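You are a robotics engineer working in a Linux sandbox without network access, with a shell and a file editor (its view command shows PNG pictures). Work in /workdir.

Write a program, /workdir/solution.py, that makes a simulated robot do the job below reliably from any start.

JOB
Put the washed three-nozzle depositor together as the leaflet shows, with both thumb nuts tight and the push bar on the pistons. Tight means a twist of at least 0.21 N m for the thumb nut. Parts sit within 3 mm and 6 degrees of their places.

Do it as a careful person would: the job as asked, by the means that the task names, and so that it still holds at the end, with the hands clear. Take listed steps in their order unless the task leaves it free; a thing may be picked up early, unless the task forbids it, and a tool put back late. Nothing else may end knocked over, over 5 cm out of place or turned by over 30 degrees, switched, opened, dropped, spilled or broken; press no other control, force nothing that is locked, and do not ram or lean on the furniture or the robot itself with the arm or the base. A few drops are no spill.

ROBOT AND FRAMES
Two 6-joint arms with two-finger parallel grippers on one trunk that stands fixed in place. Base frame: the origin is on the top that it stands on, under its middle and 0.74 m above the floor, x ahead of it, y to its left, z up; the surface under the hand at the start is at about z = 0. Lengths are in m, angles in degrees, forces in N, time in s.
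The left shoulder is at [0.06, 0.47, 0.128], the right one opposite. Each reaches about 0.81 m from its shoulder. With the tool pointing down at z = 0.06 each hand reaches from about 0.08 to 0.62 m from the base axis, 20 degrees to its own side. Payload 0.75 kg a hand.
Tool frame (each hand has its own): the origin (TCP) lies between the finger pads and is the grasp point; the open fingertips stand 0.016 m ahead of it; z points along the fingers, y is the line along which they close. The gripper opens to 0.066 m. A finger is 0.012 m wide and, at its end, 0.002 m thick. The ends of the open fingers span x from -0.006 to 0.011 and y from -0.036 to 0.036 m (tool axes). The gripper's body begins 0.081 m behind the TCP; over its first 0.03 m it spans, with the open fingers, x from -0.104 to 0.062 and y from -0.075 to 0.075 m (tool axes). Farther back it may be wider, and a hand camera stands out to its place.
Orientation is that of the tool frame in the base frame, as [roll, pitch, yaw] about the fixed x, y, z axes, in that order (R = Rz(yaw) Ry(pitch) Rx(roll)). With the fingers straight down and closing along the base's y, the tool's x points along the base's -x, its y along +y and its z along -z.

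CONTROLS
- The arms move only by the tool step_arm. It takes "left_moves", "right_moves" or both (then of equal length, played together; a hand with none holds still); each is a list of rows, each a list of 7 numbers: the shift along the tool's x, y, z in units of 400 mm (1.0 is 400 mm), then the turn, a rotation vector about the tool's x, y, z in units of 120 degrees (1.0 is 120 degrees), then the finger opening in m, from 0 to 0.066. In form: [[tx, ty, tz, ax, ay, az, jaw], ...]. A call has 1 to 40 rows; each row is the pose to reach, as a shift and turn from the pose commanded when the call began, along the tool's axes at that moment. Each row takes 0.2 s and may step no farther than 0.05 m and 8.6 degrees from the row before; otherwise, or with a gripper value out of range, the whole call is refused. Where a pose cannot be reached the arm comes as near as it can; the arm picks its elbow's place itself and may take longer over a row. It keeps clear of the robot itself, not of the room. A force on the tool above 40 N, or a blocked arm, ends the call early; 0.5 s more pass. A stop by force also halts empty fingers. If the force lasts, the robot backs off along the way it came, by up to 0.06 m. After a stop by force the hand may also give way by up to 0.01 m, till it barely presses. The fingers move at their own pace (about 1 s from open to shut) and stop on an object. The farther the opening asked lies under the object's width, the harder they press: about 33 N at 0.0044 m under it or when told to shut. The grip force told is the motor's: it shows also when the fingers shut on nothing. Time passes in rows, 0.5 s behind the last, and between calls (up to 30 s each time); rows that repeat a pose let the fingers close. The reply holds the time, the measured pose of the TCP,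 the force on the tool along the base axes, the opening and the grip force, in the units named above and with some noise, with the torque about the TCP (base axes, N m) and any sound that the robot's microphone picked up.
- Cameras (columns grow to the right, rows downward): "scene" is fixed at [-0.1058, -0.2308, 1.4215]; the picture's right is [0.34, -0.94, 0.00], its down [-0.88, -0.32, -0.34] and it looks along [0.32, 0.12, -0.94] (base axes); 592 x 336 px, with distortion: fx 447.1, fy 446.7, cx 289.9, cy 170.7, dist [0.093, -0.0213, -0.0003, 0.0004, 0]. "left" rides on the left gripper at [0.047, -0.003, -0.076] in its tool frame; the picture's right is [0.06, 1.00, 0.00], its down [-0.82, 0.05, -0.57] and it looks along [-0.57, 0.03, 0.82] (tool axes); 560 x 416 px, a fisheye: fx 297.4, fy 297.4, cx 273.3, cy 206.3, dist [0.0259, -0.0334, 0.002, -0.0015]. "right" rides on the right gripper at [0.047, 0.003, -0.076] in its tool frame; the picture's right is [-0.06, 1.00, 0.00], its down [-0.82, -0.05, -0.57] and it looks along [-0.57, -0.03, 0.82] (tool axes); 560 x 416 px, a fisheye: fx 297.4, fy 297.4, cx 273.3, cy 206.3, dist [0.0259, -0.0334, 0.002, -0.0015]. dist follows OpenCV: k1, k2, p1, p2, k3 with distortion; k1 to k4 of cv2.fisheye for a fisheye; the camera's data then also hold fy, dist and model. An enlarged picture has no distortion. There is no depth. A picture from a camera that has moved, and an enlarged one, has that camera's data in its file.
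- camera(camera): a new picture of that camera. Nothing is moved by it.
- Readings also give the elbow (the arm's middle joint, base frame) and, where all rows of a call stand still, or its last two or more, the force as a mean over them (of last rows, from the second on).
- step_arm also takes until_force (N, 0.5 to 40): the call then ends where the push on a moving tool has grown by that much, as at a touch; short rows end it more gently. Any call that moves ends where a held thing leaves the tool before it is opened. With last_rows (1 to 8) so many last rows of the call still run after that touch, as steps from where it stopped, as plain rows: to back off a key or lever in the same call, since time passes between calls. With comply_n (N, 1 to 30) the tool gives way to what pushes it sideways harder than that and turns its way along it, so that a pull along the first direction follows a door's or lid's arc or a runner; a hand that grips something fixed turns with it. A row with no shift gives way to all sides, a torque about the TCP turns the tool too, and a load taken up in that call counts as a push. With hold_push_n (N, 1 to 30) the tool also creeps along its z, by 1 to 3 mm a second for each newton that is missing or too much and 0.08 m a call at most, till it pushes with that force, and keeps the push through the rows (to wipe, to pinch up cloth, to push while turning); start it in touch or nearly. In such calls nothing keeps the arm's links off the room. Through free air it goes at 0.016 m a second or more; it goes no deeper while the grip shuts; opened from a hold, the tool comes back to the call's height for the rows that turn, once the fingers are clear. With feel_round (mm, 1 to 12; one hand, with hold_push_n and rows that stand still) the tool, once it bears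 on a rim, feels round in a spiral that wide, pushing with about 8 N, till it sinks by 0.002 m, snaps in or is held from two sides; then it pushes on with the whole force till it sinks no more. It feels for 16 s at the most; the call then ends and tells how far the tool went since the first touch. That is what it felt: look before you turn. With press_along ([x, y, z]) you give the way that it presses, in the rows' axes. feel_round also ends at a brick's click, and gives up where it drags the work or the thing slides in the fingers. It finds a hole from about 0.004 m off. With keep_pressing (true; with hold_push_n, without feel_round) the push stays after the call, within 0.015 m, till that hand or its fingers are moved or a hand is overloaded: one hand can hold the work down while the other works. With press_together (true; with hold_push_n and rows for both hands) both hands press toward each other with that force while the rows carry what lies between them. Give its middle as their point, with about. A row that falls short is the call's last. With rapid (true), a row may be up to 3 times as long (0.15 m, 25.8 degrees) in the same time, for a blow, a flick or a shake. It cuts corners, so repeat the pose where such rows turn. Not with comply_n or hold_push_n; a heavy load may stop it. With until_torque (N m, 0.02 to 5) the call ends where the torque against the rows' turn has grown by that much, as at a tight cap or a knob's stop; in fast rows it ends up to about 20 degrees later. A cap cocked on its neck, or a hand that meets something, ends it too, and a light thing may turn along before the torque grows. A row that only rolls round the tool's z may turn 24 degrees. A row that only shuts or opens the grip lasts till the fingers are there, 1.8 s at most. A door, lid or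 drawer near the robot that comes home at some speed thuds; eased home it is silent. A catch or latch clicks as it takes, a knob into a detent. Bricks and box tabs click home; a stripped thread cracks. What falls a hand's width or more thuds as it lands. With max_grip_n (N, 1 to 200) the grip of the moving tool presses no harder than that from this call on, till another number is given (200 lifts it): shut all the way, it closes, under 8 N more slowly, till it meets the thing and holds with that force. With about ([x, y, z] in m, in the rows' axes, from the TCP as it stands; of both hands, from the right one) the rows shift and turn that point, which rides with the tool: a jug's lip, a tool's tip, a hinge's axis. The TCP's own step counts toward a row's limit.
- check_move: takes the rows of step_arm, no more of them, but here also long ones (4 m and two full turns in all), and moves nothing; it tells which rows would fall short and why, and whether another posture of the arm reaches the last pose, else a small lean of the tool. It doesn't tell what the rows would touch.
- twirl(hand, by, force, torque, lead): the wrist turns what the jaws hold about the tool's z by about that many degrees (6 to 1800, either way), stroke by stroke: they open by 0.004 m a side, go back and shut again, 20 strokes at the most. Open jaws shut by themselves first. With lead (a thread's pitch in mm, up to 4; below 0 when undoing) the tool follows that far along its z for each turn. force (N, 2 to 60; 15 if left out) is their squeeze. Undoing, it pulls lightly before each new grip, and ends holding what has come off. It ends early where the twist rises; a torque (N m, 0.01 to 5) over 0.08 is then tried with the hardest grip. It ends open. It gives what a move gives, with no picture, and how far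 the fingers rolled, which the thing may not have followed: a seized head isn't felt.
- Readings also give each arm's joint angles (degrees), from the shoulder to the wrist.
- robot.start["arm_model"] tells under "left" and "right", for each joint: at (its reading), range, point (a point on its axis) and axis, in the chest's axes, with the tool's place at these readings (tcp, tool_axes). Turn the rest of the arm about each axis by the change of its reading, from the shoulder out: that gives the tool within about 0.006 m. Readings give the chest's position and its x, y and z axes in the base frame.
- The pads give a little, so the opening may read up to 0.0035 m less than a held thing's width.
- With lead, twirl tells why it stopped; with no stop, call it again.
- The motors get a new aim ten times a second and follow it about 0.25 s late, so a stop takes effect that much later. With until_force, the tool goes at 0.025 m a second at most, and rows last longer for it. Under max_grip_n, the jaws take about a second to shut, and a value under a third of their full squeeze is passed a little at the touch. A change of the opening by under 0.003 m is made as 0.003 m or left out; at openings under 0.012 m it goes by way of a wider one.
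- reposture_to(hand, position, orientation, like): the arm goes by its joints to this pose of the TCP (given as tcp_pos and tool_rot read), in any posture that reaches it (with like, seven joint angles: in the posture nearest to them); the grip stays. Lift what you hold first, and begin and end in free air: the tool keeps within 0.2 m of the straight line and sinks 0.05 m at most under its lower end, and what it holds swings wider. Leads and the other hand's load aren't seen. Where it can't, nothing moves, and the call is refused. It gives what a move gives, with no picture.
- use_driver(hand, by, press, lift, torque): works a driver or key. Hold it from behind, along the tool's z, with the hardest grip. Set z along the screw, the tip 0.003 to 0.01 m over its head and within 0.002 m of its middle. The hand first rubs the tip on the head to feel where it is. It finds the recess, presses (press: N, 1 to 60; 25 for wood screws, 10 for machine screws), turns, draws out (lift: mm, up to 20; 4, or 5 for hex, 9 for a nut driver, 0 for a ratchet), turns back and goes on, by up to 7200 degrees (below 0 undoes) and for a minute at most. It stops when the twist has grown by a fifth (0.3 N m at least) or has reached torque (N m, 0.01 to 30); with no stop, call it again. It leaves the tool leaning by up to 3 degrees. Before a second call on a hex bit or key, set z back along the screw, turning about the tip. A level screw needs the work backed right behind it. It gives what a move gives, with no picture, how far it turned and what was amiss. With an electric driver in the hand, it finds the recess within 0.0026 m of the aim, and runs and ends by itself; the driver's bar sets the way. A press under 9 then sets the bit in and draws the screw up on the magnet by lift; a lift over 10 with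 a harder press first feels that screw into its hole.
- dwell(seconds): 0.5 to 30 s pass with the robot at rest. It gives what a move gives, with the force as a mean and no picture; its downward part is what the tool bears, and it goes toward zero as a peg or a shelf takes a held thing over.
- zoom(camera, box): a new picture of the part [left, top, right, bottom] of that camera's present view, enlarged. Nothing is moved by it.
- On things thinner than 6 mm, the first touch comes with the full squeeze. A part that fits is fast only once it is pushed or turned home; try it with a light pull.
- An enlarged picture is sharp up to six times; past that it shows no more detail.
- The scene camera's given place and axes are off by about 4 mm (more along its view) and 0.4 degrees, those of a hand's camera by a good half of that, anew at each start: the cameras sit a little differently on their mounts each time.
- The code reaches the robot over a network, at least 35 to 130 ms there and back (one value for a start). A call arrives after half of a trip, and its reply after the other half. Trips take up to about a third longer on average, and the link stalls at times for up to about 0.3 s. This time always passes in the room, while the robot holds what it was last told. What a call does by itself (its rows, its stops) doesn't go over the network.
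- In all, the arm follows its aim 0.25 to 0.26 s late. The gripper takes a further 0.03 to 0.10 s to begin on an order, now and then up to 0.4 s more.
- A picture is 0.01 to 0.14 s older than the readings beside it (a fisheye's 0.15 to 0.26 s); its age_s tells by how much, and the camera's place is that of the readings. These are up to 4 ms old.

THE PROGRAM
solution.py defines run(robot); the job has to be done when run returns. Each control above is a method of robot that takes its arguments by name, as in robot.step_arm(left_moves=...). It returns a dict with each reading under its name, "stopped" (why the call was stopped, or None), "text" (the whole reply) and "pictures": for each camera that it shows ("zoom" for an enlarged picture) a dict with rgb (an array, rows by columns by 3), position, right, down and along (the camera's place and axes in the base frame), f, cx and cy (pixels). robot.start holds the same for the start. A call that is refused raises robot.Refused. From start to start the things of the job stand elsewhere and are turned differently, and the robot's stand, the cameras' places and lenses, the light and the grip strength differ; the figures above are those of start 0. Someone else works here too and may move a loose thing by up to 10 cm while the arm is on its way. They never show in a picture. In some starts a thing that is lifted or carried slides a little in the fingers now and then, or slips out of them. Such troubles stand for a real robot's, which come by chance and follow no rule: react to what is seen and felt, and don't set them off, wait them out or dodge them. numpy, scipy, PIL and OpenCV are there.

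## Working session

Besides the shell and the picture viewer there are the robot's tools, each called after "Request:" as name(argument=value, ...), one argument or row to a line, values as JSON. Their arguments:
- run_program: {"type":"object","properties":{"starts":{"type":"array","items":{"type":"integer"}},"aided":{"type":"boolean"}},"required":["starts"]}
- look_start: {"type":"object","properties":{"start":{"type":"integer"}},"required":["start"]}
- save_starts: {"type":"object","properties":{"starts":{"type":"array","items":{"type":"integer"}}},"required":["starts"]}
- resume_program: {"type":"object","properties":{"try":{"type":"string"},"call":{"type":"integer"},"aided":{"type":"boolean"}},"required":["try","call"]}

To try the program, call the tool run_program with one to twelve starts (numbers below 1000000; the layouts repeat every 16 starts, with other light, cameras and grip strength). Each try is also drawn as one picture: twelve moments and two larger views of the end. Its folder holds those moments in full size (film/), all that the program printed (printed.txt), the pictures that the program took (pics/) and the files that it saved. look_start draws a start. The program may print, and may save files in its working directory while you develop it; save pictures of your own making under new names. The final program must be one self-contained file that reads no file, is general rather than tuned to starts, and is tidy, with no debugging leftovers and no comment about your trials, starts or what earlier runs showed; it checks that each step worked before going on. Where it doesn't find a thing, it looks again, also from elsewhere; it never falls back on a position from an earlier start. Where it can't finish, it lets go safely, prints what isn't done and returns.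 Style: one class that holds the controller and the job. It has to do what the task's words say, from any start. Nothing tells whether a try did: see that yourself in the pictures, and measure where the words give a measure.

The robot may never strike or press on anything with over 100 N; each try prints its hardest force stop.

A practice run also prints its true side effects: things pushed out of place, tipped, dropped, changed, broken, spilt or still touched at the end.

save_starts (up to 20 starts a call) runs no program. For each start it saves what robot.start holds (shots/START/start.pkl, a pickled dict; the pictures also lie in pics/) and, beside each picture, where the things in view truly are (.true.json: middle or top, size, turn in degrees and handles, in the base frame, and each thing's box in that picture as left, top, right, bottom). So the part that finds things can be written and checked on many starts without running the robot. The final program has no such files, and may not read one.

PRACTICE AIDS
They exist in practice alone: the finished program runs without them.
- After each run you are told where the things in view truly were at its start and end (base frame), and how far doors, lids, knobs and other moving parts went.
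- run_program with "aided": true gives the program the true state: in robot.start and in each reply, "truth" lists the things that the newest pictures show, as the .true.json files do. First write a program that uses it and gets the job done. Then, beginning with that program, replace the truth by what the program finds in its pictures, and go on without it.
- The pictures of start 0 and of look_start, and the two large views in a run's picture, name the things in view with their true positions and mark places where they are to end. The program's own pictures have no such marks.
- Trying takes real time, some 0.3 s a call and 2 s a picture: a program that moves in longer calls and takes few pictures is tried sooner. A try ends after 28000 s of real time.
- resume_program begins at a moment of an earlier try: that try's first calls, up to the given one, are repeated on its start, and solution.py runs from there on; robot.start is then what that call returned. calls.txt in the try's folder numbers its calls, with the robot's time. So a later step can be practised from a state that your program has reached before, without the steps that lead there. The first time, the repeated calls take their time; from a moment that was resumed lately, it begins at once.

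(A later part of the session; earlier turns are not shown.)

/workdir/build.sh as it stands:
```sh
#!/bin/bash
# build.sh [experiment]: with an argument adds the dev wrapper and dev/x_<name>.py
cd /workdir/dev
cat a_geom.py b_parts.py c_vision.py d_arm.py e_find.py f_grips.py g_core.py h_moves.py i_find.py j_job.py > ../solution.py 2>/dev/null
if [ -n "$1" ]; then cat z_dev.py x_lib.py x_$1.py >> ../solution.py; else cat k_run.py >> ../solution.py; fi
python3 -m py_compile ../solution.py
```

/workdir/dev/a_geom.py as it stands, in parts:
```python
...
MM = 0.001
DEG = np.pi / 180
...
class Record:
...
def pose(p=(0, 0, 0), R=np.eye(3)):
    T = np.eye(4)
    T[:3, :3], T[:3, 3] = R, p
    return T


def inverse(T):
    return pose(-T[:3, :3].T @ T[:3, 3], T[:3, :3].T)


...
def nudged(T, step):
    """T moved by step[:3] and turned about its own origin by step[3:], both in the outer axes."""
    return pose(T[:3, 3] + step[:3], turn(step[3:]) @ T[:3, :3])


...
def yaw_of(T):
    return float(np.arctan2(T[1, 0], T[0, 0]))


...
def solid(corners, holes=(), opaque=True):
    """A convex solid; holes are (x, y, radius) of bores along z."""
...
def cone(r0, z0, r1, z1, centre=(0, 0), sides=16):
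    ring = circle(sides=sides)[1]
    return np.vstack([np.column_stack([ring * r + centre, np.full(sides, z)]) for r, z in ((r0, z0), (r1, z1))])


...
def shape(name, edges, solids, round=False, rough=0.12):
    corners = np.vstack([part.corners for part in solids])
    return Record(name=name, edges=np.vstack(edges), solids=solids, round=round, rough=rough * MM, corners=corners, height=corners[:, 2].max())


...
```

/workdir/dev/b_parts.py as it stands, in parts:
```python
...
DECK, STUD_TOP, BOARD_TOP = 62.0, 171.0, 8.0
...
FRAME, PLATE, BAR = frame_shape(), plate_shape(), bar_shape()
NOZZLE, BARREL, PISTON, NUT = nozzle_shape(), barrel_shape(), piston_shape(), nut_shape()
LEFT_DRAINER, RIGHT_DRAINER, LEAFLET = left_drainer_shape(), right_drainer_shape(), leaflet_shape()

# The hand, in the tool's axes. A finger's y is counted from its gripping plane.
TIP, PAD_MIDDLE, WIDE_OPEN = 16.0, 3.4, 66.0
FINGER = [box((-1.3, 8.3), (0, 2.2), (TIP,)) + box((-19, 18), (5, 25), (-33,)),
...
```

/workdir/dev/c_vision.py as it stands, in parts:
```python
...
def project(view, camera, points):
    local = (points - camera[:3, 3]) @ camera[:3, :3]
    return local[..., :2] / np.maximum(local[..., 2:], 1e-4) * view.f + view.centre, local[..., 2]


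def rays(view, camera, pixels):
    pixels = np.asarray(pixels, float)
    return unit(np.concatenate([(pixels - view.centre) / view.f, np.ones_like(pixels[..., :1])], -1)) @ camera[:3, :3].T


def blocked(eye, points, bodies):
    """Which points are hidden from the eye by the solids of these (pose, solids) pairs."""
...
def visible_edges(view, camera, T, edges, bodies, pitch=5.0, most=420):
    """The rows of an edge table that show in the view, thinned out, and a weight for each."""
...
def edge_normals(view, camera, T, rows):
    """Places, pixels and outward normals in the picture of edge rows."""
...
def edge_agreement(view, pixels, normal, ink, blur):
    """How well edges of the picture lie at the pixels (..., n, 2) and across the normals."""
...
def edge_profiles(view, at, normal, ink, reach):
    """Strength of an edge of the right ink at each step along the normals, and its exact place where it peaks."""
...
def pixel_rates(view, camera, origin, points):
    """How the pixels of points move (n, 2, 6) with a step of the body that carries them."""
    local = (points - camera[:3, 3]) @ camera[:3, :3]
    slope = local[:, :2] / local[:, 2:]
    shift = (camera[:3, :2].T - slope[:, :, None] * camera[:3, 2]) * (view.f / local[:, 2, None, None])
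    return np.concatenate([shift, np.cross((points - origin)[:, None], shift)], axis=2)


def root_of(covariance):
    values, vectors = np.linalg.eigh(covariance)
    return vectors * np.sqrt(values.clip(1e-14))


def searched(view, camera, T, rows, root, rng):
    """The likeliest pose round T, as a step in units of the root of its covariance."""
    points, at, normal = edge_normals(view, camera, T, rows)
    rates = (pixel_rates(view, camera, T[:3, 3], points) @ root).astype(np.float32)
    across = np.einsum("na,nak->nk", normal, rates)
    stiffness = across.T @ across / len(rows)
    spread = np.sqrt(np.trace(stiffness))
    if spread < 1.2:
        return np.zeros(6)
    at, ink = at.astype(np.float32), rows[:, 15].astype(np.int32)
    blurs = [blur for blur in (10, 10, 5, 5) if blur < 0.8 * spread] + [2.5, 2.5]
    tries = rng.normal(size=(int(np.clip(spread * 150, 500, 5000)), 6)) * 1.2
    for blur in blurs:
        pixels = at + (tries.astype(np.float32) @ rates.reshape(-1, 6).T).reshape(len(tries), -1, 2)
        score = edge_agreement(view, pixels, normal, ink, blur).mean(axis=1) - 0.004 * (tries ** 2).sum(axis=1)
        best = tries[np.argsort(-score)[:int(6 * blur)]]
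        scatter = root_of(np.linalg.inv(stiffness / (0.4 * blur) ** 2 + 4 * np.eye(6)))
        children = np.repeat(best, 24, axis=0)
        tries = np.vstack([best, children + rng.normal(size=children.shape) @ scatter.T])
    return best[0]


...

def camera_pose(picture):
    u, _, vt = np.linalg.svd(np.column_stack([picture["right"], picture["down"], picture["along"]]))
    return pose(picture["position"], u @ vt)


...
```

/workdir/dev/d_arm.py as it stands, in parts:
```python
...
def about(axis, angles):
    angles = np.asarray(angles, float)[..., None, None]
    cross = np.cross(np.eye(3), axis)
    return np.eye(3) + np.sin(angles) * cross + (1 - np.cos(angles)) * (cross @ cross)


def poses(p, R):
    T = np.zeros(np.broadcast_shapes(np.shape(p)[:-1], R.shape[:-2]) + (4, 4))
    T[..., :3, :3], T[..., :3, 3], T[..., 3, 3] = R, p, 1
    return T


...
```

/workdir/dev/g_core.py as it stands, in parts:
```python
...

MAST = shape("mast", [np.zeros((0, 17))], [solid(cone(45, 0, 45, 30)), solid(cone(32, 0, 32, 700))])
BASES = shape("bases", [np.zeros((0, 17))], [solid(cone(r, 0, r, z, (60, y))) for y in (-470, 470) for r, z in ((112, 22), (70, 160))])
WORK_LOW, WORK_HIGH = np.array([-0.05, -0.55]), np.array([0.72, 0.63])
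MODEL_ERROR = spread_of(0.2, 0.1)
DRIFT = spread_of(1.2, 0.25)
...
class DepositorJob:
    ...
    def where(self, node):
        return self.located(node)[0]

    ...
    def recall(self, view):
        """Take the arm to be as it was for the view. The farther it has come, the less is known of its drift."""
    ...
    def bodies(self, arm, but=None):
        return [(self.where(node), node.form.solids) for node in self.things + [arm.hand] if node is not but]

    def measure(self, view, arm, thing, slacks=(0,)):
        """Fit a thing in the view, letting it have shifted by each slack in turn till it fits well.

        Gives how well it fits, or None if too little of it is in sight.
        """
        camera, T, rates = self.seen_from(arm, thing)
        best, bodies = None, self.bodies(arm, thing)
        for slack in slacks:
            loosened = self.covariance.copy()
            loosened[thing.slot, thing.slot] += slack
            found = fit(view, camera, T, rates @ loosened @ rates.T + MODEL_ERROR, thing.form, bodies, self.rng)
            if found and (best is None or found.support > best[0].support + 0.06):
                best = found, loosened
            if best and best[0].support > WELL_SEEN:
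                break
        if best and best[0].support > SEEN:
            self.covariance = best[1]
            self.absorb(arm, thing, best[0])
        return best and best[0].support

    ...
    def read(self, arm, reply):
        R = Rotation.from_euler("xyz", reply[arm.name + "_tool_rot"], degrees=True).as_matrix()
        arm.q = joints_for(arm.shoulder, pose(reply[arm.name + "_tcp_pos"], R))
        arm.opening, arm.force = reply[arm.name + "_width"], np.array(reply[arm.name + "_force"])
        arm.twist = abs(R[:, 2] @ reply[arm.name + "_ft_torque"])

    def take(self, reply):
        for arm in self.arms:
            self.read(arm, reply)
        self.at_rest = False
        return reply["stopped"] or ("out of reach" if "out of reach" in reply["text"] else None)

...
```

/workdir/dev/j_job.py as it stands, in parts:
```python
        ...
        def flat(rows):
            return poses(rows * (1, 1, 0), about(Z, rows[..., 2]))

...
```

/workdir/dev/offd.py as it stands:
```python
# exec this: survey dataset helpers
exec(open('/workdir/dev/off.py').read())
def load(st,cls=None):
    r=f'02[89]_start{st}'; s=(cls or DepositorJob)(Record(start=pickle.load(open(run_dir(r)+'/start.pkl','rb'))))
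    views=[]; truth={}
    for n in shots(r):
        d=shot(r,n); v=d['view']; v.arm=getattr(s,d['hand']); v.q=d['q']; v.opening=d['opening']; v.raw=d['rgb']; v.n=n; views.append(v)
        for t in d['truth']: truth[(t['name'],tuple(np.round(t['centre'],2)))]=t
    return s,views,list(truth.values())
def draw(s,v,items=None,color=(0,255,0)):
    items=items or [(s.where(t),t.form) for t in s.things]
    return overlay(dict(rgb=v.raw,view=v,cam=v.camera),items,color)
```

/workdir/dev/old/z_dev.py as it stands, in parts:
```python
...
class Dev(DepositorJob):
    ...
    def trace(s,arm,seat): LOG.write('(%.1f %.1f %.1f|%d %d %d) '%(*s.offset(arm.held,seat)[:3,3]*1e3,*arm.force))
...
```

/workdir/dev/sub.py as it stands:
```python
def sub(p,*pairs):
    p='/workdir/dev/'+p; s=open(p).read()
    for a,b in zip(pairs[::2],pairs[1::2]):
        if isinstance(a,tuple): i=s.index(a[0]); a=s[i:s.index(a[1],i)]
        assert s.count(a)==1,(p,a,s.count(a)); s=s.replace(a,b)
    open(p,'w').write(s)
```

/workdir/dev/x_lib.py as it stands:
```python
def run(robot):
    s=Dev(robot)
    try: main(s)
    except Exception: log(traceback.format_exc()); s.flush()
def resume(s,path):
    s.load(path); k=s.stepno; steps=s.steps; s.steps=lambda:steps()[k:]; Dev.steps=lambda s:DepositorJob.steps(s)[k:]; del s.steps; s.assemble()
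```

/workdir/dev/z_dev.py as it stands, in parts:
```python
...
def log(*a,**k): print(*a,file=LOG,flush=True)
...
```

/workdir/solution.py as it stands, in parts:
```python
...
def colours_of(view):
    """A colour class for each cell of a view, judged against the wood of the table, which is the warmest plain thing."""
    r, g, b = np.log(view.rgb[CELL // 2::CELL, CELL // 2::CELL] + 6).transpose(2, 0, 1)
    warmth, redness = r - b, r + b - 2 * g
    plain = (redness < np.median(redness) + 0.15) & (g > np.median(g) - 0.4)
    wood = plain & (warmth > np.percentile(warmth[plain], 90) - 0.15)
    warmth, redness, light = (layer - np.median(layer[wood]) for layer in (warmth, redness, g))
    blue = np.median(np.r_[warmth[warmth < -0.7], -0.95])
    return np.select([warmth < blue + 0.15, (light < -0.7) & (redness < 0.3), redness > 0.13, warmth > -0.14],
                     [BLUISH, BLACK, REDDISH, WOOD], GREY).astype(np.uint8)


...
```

View /workdir/pics/s.png

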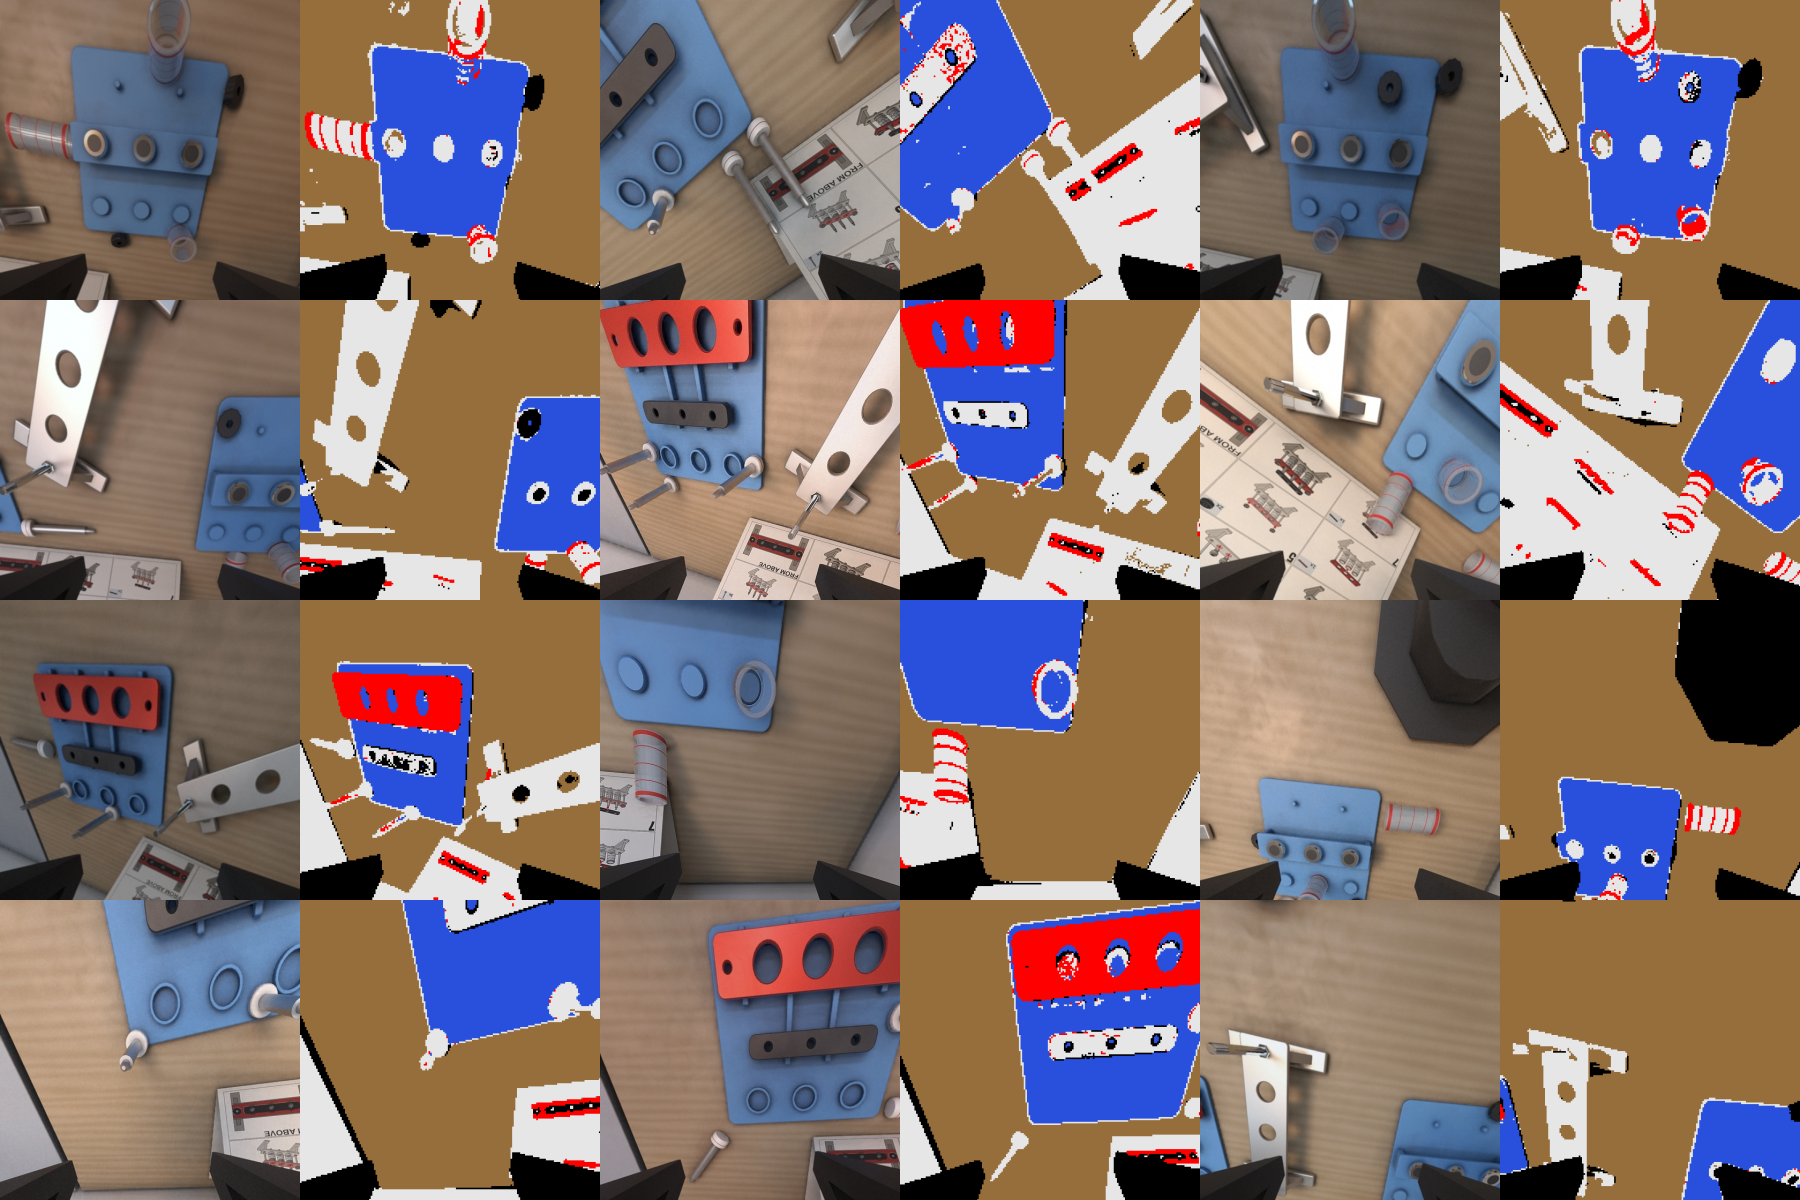

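```bash
cd /workdir && cat > dev/e_find.py <<'EOF'


# ---------------------------------------------------------------- searching several views for a shape

WOOD, BLUISH, SCARLET, PINK, BLACK, DUSKY, GREY = 1 << np.arange(7, dtype=np.uint8)
CELL = 3
PLAIN = BLACK | DUSKY | GREY | PINK

# For each shape: how many there are, its colours, the tilts that it rests at, and the heights in mm that it may stand at.
KINDS = {LEFT_DRAINER: (1, BLUISH, (0,), (0,)), RIGHT_DRAINER: (1, BLUISH, (0,), (0,)),
         LEAFLET: (1, PLAIN | SCARLET, (0,), (0,)), FRAME: (1, DUSKY | GREY, (0,), (0,)),
         PLATE: (1, SCARLET, (0,), (0, 20, 142)), BAR: (1, BLACK | DUSKY, (0,), (0, 20, 190)),
         BARREL: (3, PLAIN | SCARLET, (0, 90), (0, BOARD_TOP, DECK)), PISTON: (3, PLAIN, (0, 95.5), (0, BOARD_TOP, 76)),
         NOZZLE: (3, PLAIN, (0,), (18, 32)), NUT: (2, BLACK | DUSKY, (0,), (0, BOARD_TOP, 157.5))}
FURNITURE = LEFT_DRAINER, RIGHT_DRAINER, LEAFLET, FRAME


def colours_of(view):
    """A colour class for each cell of a view, judged against the wood of the table, which is the warmest plain thing."""
    r, g, b = np.log(view.rgb[CELL // 2::CELL, CELL // 2::CELL] + 6).transpose(2, 0, 1)
    warmth, redness = r - b, r + b - 2 * g
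    plain = (redness < np.median(redness) + 0.15) & (g > np.median(g) - 0.4)
    wood = plain & (warmth > np.percentile(warmth[plain], 90) - 0.15)
    warmth, redness, light = (layer - np.median(layer[wood]) for layer in (warmth, redness, g))
    blue = np.median(np.r_[warmth[warmth < -0.7], -0.95])
    return np.select([warmth < blue + 0.15, redness > 0.55, light < -0.7, warmth > -0.14, light < -0.25, redness > 0.13],
                     [BLUISH, SCARLET, BLACK, WOOD, DUSKY, PINK], GREY).astype(np.uint8)


def grown(mask, cells=1):
    return cv2.dilate(mask.astype(np.uint8), np.ones((2 * cells + 1,) * 2, np.uint8)) > 0


def sight_of(view, camera, surroundings):
    """A view with its camera's pose, the colours that each cell may show as it is, and where a thing could hide."""
    colours = colours_of(view)
    ways = rays(view, camera, np.indices(colours.shape)[::-1].transpose(1, 2, 0) * CELL + CELL // 2)
    floor = camera[:3, 3] + ways * camera[2, 3] / np.maximum(-ways[..., 2:], 0.05)
    beyond = ((floor[..., :2] < WORK_LOW) | (floor[..., :2] > WORK_HIGH)).any(axis=-1)
    beyond = grown(beyond | blocked(camera[:3, 3], floor.reshape(-1, 3), surroundings).reshape(colours.shape), 3)
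    return Record(view=view, camera=camera, bodies=list(surroundings), colours=colours, ways=ways, floor=floor,
                  explained=np.where(beyond, np.uint8(255), WOOD), screened=beyond)


def explain(sight, T, form):
    """Note in a sight that a thing stands at T."""
    def covered(solids):
        return blocked(sight.camera[:3, 3], sight.floor.reshape(-1, 3), [(T, solids)]).reshape(sight.colours.shape)

    sight.bodies.append((T, form.solids))
    inside = covered(form.solids)
    if KINDS[form][1] == BLUISH:
        sight.explained[grown(inside)] |= BLUISH
        sight.explained[grown(inside) & grown(~inside)] |= GREY | DUSKY
        sight.screened |= covered([part for part in form.solids if part.corners[:, 2].max() > 0.02])
    else:
        sight.explained[grown(inside)] = 255
        sight.screened |= inside


def evidence_in(sight, form):
    """For each cell: 1 where a colour of the shape is unexplained, -1 where the background shows, else 0."""
    palette = KINDS[form][1]
    fresh = sight.colours & palette & ~sight.explained > 0
    bare = (sight.colours & (WOOD | BLUISH) & ~palette > 0) & ~sight.screened
    return np.pad(fresh.astype(np.float32) - bare, 1)


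@functools.lru_cache
def skin_of(form, count=150):
    """Points spread over a shape's surface, and their normals, each as long as its share of the area."""
    rng, points, normals = np.random.default_rng(0), [], []
    hulls = [ConvexHull(part.corners) for part in form.solids]
    share = sum(hull.area for hull in hulls) / count
    for part, hull in zip(form.solids, hulls):
        a, b, c = hull.points[hull.simplices].transpose(1, 0, 2)
        areas = np.linalg.norm(np.cross(b - a, c - a), axis=1) / 2
        k = np.searchsorted(np.cumsum(areas), np.arange(share / 2, hull.area, share))
        at = np.einsum("nk,knc->nc", rng.dirichlet(np.ones(3), len(k)), np.stack([a[k], b[k], c[k]]))
        solid_there = (np.linalg.norm(at[:, None, :2] - part.holes[:, :2], axis=2) > part.holes[:, 2]).all(axis=1)
        points.append(at[solid_there])
        normals.append(hull.equations[k[solid_there], :3] * share)
    return np.vstack(points).astype(np.float32), np.vstack(normals).astype(np.float32)


def coverage(sight, evidence, form, T):
    """For poses T: the sum of the evidence within the shape's outline, in pixels."""
    (points, normals), view, total = skin_of(form), sight.view, np.zeros(len(T))
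    local = (inverse(sight.camera) @ T).astype(np.float32)
    reach = np.linalg.norm(points, axis=1).max() * 1.6
    near = (np.abs(local[:, :2, 3] + local[:, 2:3, 3] * (view.centre - view.size / 2) / view.f)
            < local[:, 2:3, 3] * view.size / 2 / view.f + reach).all(axis=1)
    local = local[near]
    x, y, z = (local[:, :3, :3].reshape(-1, 3) @ points.T + local[:, :3, 3].reshape(-1, 1)).reshape(-1, 3, len(points)).transpose(1, 0, 2)
    scale = np.float32(view.f) / np.maximum(z, 0.03)
    u, v = (np.clip(slope * scale / CELL + np.float32((centre + 0.5) / CELL + 1), 0, len(evidence) - 1).astype(np.int32)
            for slope, centre in zip((x, y), view.centre))
    facing = np.einsum("nij,ni->nj", local[:, :3, :3], local[:, :3, 3]) @ normals.T + (points * normals).sum(axis=1)
    total[near] = (evidence.ravel().take(v * len(evidence) + u) * np.abs(facing) * scale * scale * scale).sum(axis=1) / view.f / 2
    return total


def lowest(form, R):
    return (R[..., 2, :] @ form.corners.T).min(axis=-1)


def seeds_for(form, sights, evidences, rng, count=4000):
    """Poses that put the shape behind unexplained cells, and which of them are free to tilt, not resting flat."""
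    cells = [np.argwhere(evidence[1:-1, 1:-1] > 0) for evidence in evidences]
    ways = np.vstack([sight.ways[tuple(at.T)] for sight, at in zip(sights, cells)])
    eyes = np.repeat([sight.camera[:3, 3] for sight in sights], [len(at) for at in cells], axis=0)
    k = rng.integers(len(ways), size=count)
    _, _, tilts, levels = KINDS[form]
    free = rng.random(count) < 0.4 * (form not in FURNITURE)
    tilt = np.where(free, np.arccos(rng.uniform(-1, 1, count)), rng.choice(tilts, count) * DEG)
    R = about(Z, rng.uniform(0, 2 * np.pi, count)) @ about(Y, tilt) @ about(Z, free * rng.uniform(0, 2 * np.pi, count))
    level = np.where(tilt > 0, free * rng.exponential(10, count), rng.choice(levels, count)) * MM - lowest(form, R)
    offset = np.einsum("nij,nj->ni", R, rng.choice(skin_of(form)[0], count))
    hit = eyes[k] + ways[k] * ((level + offset[:, 2] - eyes[k, 2]) / np.minimum(ways[k, 2], -0.05))[:, None]
    return poses(hit - offset, R), free


def distinct(form, T, scores, count, apart):
    """The best few of the poses T, such that some point of the shape lies that far apart in any two."""
    marks = T[:, None, :3, 3] + np.array([Z * 0, Z * form.height] + [X * 0.1] * (not form.round)) @ np.swapaxes(T[:, :3, :3], 1, 2)
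    chosen, scores = [], scores.copy()
    while len(chosen) < count and scores.max() > 0:
        chosen.append(scores.argmax())
        scores[np.linalg.norm(marks - marks[chosen[-1]], axis=2).max(axis=1) < apart] = 0
    return chosen


def colour_search(form, sights, rng, count):
    """The few poses, best first, in which a shape explains the most of what is unexplained in the sights."""
    evidences = [evidence_in(sight, form) for sight in sights]
    if max(evidence.max() for evidence in evidences) <= 0:
        return []

    def score(T):
        return sum(coverage(*each, form, T) for each in zip(sights, evidences)) * (T[:, 2, 3] + lowest(form, T[:, :3, :3]) > -2 * MM)

    T, free = seeds_for(form, sights, evidences, rng)
    middle = Z * form.height / 2
    size = np.linalg.norm(form.corners - middle, axis=1).max()
    keep = distinct(form, T, score(T), 24, 0.3 * size)
    T, free = T[keep], free[keep]
    for scale in np.geomspace(0.25 * size, 0.02 * size, 12) if keep else ():
        steps = rng.normal(size=(len(T), 30, 6)) * np.where(free[:, None], 1, (1, 1, 0, 0, 0, 1))[:, None] * scale
        steps *= np.linspace(0, 1.5, 30)[:, None] * np.r_[np.ones(3), np.full(3, 1.5 / size)]
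        R = Rotation.from_rotvec(steps[..., 3:].reshape(-1, 3)).as_matrix().reshape(len(T), -1, 3, 3) @ T[:, None, :3, :3]
        tries = poses((T[:, :3, 3] + T[:, :3, :3] @ middle)[:, None] + steps[..., :3] - R @ middle, R)
        scores = score(tries.reshape(-1, 4, 4)).reshape(len(T), -1)
        T, scores = tries[np.arange(len(T)), scores.argmax(axis=1)], scores.max(axis=1)
    found = []
    for kind in (False, True) if keep else ():
        for k in distinct(form, T, scores * (free == kind), count, 0.15 * size):
            shares = np.array([[coverage(sight, each, form, T[k:k + 1])[0] for each in (evidence, np.abs(evidence))]
                               for sight, evidence in zip(sights, evidences)])
            found.append(Record(pose=T[k], free=kind, area=scores[k], fill=scores[k] / shares[:, 1].sum(),
                                sights=[sights[i] for i in np.argsort(-shares[:, 0]) if shares[i, 0] > 0.1 * shares[:, 0].max()]))
    return sorted(found, key=lambda each: -each.area)
EOF
python3 - <<'EOF'
exec(open('/workdir/dev/sub.py').read())
sub('c_vision.py',('def searched(','def camera_pose'),'''def searched(shown, T, root, rng):
    """The likeliest pose round T, as a step in units of the root of its covariance."""
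    layers, across = [], []
    for view, camera, rows in shown:
        points, at, normal = edge_normals(view, camera, T, rows)
        rates = (pixel_rates(view, camera, T[:3, 3], points) @ root).astype(np.float32)
        layers.append((view, at.astype(np.float32), rates.reshape(-1, 6).T, normal, rows[:, 15].astype(np.int32)))
        across.extend(np.einsum("na,nak->nk", normal, rates))
    stiffness = np.transpose(across) @ across / len(across)
    spread = np.sqrt(np.trace(stiffness))
    if spread < 1.2:
        return np.zeros(6)
    tries = rng.normal(size=(int(np.clip(spread * 150, 500, 5000)), 6)) * 1.2
    for blur in [blur for blur in (10, 10, 5, 5) if blur < 0.8 * spread] + [2.5, 2.5]:
        score = sum(edge_agreement(view, at + (tries.astype(np.float32) @ rates).reshape(len(tries), -1, 2), normal, ink, blur).sum(axis=1)
                    for view, at, rates, normal, ink in layers) / len(across) - 0.004 * (tries ** 2).sum(axis=1)
        best = tries[np.argsort(-score)[:int(6 * blur)]]
        scatter = root_of(np.linalg.inv(stiffness / (0.4 * blur) ** 2 + 4 * np.eye(6)))
        children = np.repeat(best, 24, axis=0)
        tries = np.vstack([best, children + rng.normal(size=children.shape) @ scatter.T])
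    return best[0]


def edge_misses(view, camera, rows, T, rough, reach, sigma):
    """For edge rows of a shape at T: how sure the nearest edge of the picture is, how far off, and how that steps."""
    points, at, normal = edge_normals(view, camera, T, rows)
    rough = rough * view.f / np.median(project(view, camera, points)[1])
    sigma = np.hypot(sigma, rough)
    strength, place = edge_profiles(view, at, normal, rows[:, 15].astype(int), reach + int(2 * rough))
    weights = strength * np.exp(-0.5 * (place / sigma) ** 2)
    rates = np.einsum("na,nak->nk", normal, pixel_rates(view, camera, T[:3, 3], points))
    return np.column_stack([weights.max(axis=1), place[np.arange(len(rows)), weights.argmax(axis=1)] / sigma, rates / sigma])


def fit(sights, guess, covariance, form, rng):
    """The pose of a shape in one or more sights, from a guess of that covariance; None if too little of it shows."""
    def edges_shown(T, most):
        picked = [visible_edges(each.view, each.camera, T, form.edges, each.bodies + [(T, form.solids)], most=most) for each in sights]
        return [(each.view, each.camera, form.edges[index]) for each, index in zip(sights, picked) if len(index) >= 10]

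    shown = edges_shown(guess, 140 / np.sqrt(len(sights)))
    if not shown:
        return None
    root = root_of(covariance)
    step = searched(shown, guess, root, rng)
    for reach, sigma, anew in ((6, 3.0, True), (4, 2.0, False), (3, 1.2, True), (3, 1.0, False), (3, 0.9, False)):
        T = nudged(guess, root @ step)
        shown = edges_shown(T, 400) if anew else shown
        if not shown:
            return None
        misses = np.vstack([edge_misses(*each, T, form.rough, reach, sigma) for each in shown])
        weight, miss, rates = misses[:, 0], misses[:, 1], misses[:, 2:]
        information, pull = (rates.T * weight / 2) @ rates, (rates.T * weight / 2) @ miss
        step = step + np.linalg.solve(root.T @ information @ root + np.eye(6), root.T @ pull - step)
    return Record(pose=nudged(guess, root @ step), seen_at=T, information=information, pull=pull, support=weight.mean())


''')
sub('g_core.py','''        best, bodies = None, self.bodies(arm, thing)
''','''        best, sights = None, [Record(view=view, camera=camera, bodies=self.bodies(arm, thing))]
''','fit(view, camera, T, rates @ loosened @ rates.T + MODEL_ERROR, thing.form, bodies, self.rng)','fit(sights, T, rates @ loosened @ rates.T + MODEL_ERROR, thing.form, self.rng)',
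'''MAST = shape("mast", [np.zeros((0, 17))], [solid(cone(45, 0, 45, 30)), solid(cone(32, 0, 32, 700))])
BASES = shape("bases", [np.zeros((0, 17))], [solid(cone(r, 0, r, z, (60, y))) for y in (-470, 470) for r, z in ((112, 22), (70, 160))])
WORK_LOW, WORK_HIGH = np.array([-0.05, -0.55]), np.array([0.72, 0.63])
''','')
sub('b_parts.py','''
# The hand, in the tool''','''
# The robot's own mast and arm bases, and the corners of the free table top.
MAST = shape("mast", [np.zeros((0, 17))], [solid(cone(45, 0, 45, 30)), solid(cone(32, 0, 32, 700))])
BASES = shape("bases", [np.zeros((0, 17))], [solid(cone(r, 0, r, z, (60, y))) for y in (-470, 470) for r, z in ((112, 22), (70, 160))])
WORK_LOW, WORK_HIGH = np.array([-0.05, -0.55]), np.array([0.72, 0.63])

# The hand, in the tool''')
EOF
./build.sh survey; cat > /tmp/a.py <<'EOF'
exec(open('/workdir/dev/offd.py').read())
import time
for st in (16,19,29):
    s,V,tr=load(st)
    S=[]
    t0=time.time()
    for v in V:
        s.recall(v); v.camera=s.where(v.arm.camera)
        S.append(sight_of(v,v.camera,s.bodies(v.arm)+[(np.eye(4),MAST.solids+BASES.solids)]))
    print(st,'sights',time.time()-t0)
    for f in (LEFT_DRAINER,RIGHT_DRAINER):
        t0=time.time(); C=colour_search(f,S,s.rng,8); print(f.name,time.time()-t0,[(t['centre'],t['yaw']) for t in tr if t['name']==f.name])
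        for c in C: print('  ',c.pose[:3,3]*1e3,'%.0f area %.0f fill %.2f'%(yaw_of(c.pose)/DEG,c.area,c.fill),[x.view.n for x in c.sights])
EOF
python3 /tmp/a.py
```

```text
16 sights 0.2127218246459961
barrel drainer 0.1841723918914795 [([0.35, 0.307, 0.024], -86.0)]
   [345.46 292.35   0.  ] 93 area 399746 fill 0.99 [10, 13, 7, 4, 16, 19]
   [344.17 294.99   0.  ] -84 area 364778 fill 0.99 [13, 10, 4, 7, 16, 19]
   [353.8 304.6   0. ] -156 area 353166 fill 0.90 [10, 13, 4, 7, 16, 19]
   [368.04 289.53   0.  ] 58 area 331922 fill 0.87 [10, 13, 7, 4, 16, 19]
   [344.88 301.56   0.  ] 163 area 327175 fill 0.88 [10, 13, 4, 7, 16, 19]
   [341.63 294.16   0.  ] -3 area 326493 fill 0.88 [13, 10, 4, 7, 16, 19]
   [ 359.04 -231.43    0.  ] 95 area 326424 fill 0.90 [26, 29, 32, 22, 38, 35]
   [ 351.09 -244.87    0.  ] -173 area 318220 fill 0.95 [26, 29, 32, 22, 38, 35]
piston drainer 0.17674565315246582 [([0.339, -0.248, 0.01], -88.0)]
   [353.21 302.99   0.  ] 3 area 298923 fill 0.79 [10, 13, 7, 4, 16, 19]
   [344.12 300.77   0.  ] -89 area 276284 fill 0.73 [10, 13, 4, 7, 16, 19]
   [339.7  291.05   0.  ] -173 area 272340 fill 0.75 [10, 13, 4, 7, 16, 19]
   [341.35 316.38   0.  ] 92 area 268943 fill 0.76 [10, 13, 4, 7, 16, 19]
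   [ 354.73 -236.72    0.  ] -8 area 258748 fill 0.78 [29, 26, 32, 22, 38, 35]
   [ 363.1 -239.6    0. ] 98 area 255733 fill 0.80 [26, 29, 32, 22, 38, 35]
   [ 352.14 -239.68    0.  ] -96 area 255065 fill 0.80 [26, 29, 32, 22, 38, 35]
   [340.37 306.18   0.  ] -48 area 251947 fill 0.67 [10, 13, 4, 7, 16, 19]
19 sights 0.1848299503326416
barrel drainer 0.16318392753601074 [([0.34, 0.3, 0.024], -90.0)]
   [350.58 316.81   0.  ] 101 area 370019 fill 0.93 [10, 13, 4, 7, 16, 19]
   [336.92 305.01   0.  ] 26 area 340017 fill 0.88 [13, 10, 4, 7, 16, 19]
   [353.16 328.09   0.  ] -175 area 336327 fill 0.92 [10, 13, 7, 4, 16, 19]
   [339.21 326.81   0.  ] 171 area 330433 fill 0.88 [10, 13, 4, 16, 7, 19]
   [345.35 320.28   0.  ] -85 area 323378 fill 0.94 [13, 10, 4, 7, 16, 19]
   [349.47 299.94   0.  ] -136 area 320041 fill 0.82 [10, 13, 4, 16, 7, 19]
   [360.75 311.62   0.  ] -151 area 317154 fill 0.85 [10, 13, 4, 7, 16, 19]
   [ 362.75 -251.6     0.  ] -162 area 316763 fill 0.95 [26, 29, 32, 22, 35, 38]
piston drainer 0.12914061546325684 [([0.34, -0.249, 0.01], -89.0)]
   [338.88 320.81   0.  ] -174 area 267235 fill 0.73 [10, 13, 4, 7, 16, 19]
   [ 358.98 -260.48   -0.  ] 1 area 263952 fill 0.80 [26, 29, 32, 35, 22, 38]
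   [ 354.71 -262.72    0.  ] -86 area 261039 fill 0.89 [29, 26, 32, 22, 35, 38]
   [350.41 336.26   0.  ] -90 area 256079 fill 0.73 [10, 13, 4, 7, 16, 19]
   [373.28 319.26   0.  ] -159 area 255821 fill 0.70 [10, 13, 4, 7, 16, 19]
   [350.45 334.99   0.  ] -8 area 255050 fill 0.75 [10, 13, 7, 4, 16, 19]
   [348.14 311.97   0.  ] 123 area 249877 fill 0.66 [10, 13, 4, 16, 7, 19]
   [358.65 314.06   0.  ] -73 area 249359 fill 0.68 [10, 13, 4, 7, 16, 19]
29 sights 0.1716632843017578
barrel drainer 0.14932537078857422 [([0.34, 0.3, 0.024], -90.0)]
   [351.66 303.21   0.  ] 93 area 418953 fill 0.96 [10, 13, 4, 7, 16, 19]
   [346.17 316.46   0.  ] 5 area 374609 fill 0.94 [10, 13, 4, 7, 16, 19]
   [342.99 300.32   0.  ] -144 area 374404 fill 0.92 [10, 13, 4, 16, 7, 19]
   [359.06 307.09   0.  ] -95 area 368276 fill 0.94 [13, 10, 4, 7, 16, 19]
   [348.78 315.47   0.  ] -48 area 347815 fill 0.90 [13, 10, 4, 7, 16, 19]
   [ 362.26 -240.57    0.  ] 109 area 346849 fill 0.95 [26, 29, 32, 22, 35, 38]
   [ 381.95 -242.78    0.  ] -54 area 327918 fill 0.85 [26, 29, 32, 22, 35, 38]
   [ 346.01 -240.68    0.  ] 153 area 325961 fill 0.96 [26, 29, 32, 22, 35, 38]
piston drainer 0.1300652027130127 [([0.34, -0.25, 0.01], -90.0)]
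   [ 344.88 -245.04    0.  ] -92 area 309327 fill 0.97 [26, 29, 32, 22, 35, 38]
   [346.76 306.3    0.  ] 122 area 294496 fill 0.75 [13, 10, 4, 7, 16, 19]
   [344.32 304.3    0.  ] 174 area 293018 fill 0.76 [10, 13, 4, 7, 16, 19]
   [369.92 318.56   0.  ] -4 area 290741 fill 0.78 [10, 13, 4, 7, 16, 19]
   [ 352.38 -243.32    0.  ] -1 area 289489 fill 0.88 [26, 29, 32, 22, 35, 38]
   [344.81 317.8    0.  ] -56 area 288770 fill 0.77 [10, 13, 4, 7, 16, 19]
   [349.47 318.36   0.  ] -90 area 288089 fill 0.75 [10, 13, 4, 7, 16, 19]
   [353.03 313.59   0.  ] 165 area 287792 fill 0.74 [10, 13, 4, 7, 16, 19]
```

```bash
cd /workdir && python3 - <<'EOF'
exec(open('/workdir/dev/sub.py').read())
sub('e_find.py',('@functools.lru_cache\ndef skin_of','def coverage'),'''@functools.lru_cache
def skin_of(form):
    """Points spread evenly over a shape's surface, and their normals, each as long as its share of the area."""
    points, normals = [], []
    hulls = [ConvexHull(part.corners) for part in form.solids]
    share = sum(hull.area for hull in hulls) / (800 if form in FURNITURE else 240)
    for part, hull in zip(form.solids, hulls):
        a, b, c = hull.points[hull.simplices].transpose(1, 0, 2)
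        k = np.searchsorted(np.cumsum(np.linalg.norm(np.cross(b - a, c - a), axis=1) / 2), np.arange(share / 2, hull.area, share))
        s, t = (np.arange(len(k))[:, None] * (0.7549, 0.5698) % 1).T[..., None]
        at = a[k] + np.sqrt(s) * ((b - a)[k] + t * (c - b)[k])
        solid_there = (np.linalg.norm(at[:, None, :2] - part.holes[:, :2], axis=2) > part.holes[:, 2]).all(axis=1)
        points.append(at[solid_there])
        normals.append(hull.equations[k[solid_there], :3] * share)
    return np.vstack(points).astype(np.float32), np.vstack(normals).astype(np.float32)


''')
EOF
./build.sh survey; python3 /tmp/a.py | cut -c1-60 | awk '/drainer|sights/{n=0} n++<5'
```

```text
16 sights 0.2288343906402588
barrel drainer 0.7148032188415527 [([0.35, 0.307, 0.024], -8
   [346.15 293.27   0.  ] 92 area 362019 fill 0.99 [13, 10, 
   [345.55 294.94   0.  ] -88 area 345614 fill 0.98 [13, 10,
   [343.39 294.58   0.  ] -4 area 325276 fill 0.90 [13, 10, 
   [338.87 293.29   0.  ] -176 area 321998 fill 0.88 [13, 10
piston drainer 0.6456136703491211 [([0.339, -0.248, 0.01], -
   [355.94 291.81   0.  ] -180 area 248268 fill 0.71 [13, 10
   [353.72 296.2    0.  ] 10 area 243428 fill 0.70 [13, 10, 
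   [345.42 310.75  -0.  ] 88 area 237288 fill 0.68 [13, 10, 
   [346.53 308.57   0.  ] -88 area 236746 fill 0.68 [13, 10,
19 sights 0.19239091873168945
barrel drainer 0.651050329208374 [([0.34, 0.3, 0.024], -90.0
   [348.42 321.78   0.  ] 90 area 339710 fill 0.95 [10, 13, 
   [345.45 321.49   0.  ] -90 area 324062 fill 0.94 [13, 10,
   [345.27 326.17   0.  ] -179 area 317582 fill 0.91 [13, 10
   [345.67 325.19   0.  ] 4 area 313545 fill 0.90 [10, 13, 4
piston drainer 0.6449205875396729 [([0.34, -0.249, 0.01], -8
   [ 346.75 -265.2     0.  ] -90 area 242465 fill 0.87 [26, 
   [ 348.54 -264.32    0.  ] 90 area 239117 fill 0.88 [26, 2
   [358.44 328.14   0.  ] 178 area 235037 fill 0.73 [13, 10,
   [360.57 329.63   0.  ] 0 area 233178 fill 0.71 [13, 10, 4
29 sights 0.2027578353881836
barrel drainer 0.6929094791412354 [([0.34, 0.3, 0.024], -90.
   [353.26 310.08   0.  ] 90 area 380517 fill 0.97 [10, 13, 
   [351.17 309.4    0.  ] -90 area 364663 fill 0.96 [13, 10,
   [346.03 313.18   0.  ] 0 area 354958 fill 0.90 [10, 13, 4
   [347.72 302.4    0.  ] -177 area 347921 fill 0.89 [10, 13
piston drainer 0.6102509498596191 [([0.34, -0.25, 0.01], -90
   [ 348.75 -244.08   -0.  ] -92 area 276896 fill 0.96 [26, 
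   [ 344.51 -244.2     0.  ] 90 area 273027 fill 0.97 [26, 2
   [361.46 313.23   0.  ] 178 area 266602 fill 0.75 [13, 10,
   [364.48 315.72   0.  ] -1 area 262128 fill 0.74 [13, 10, 
```

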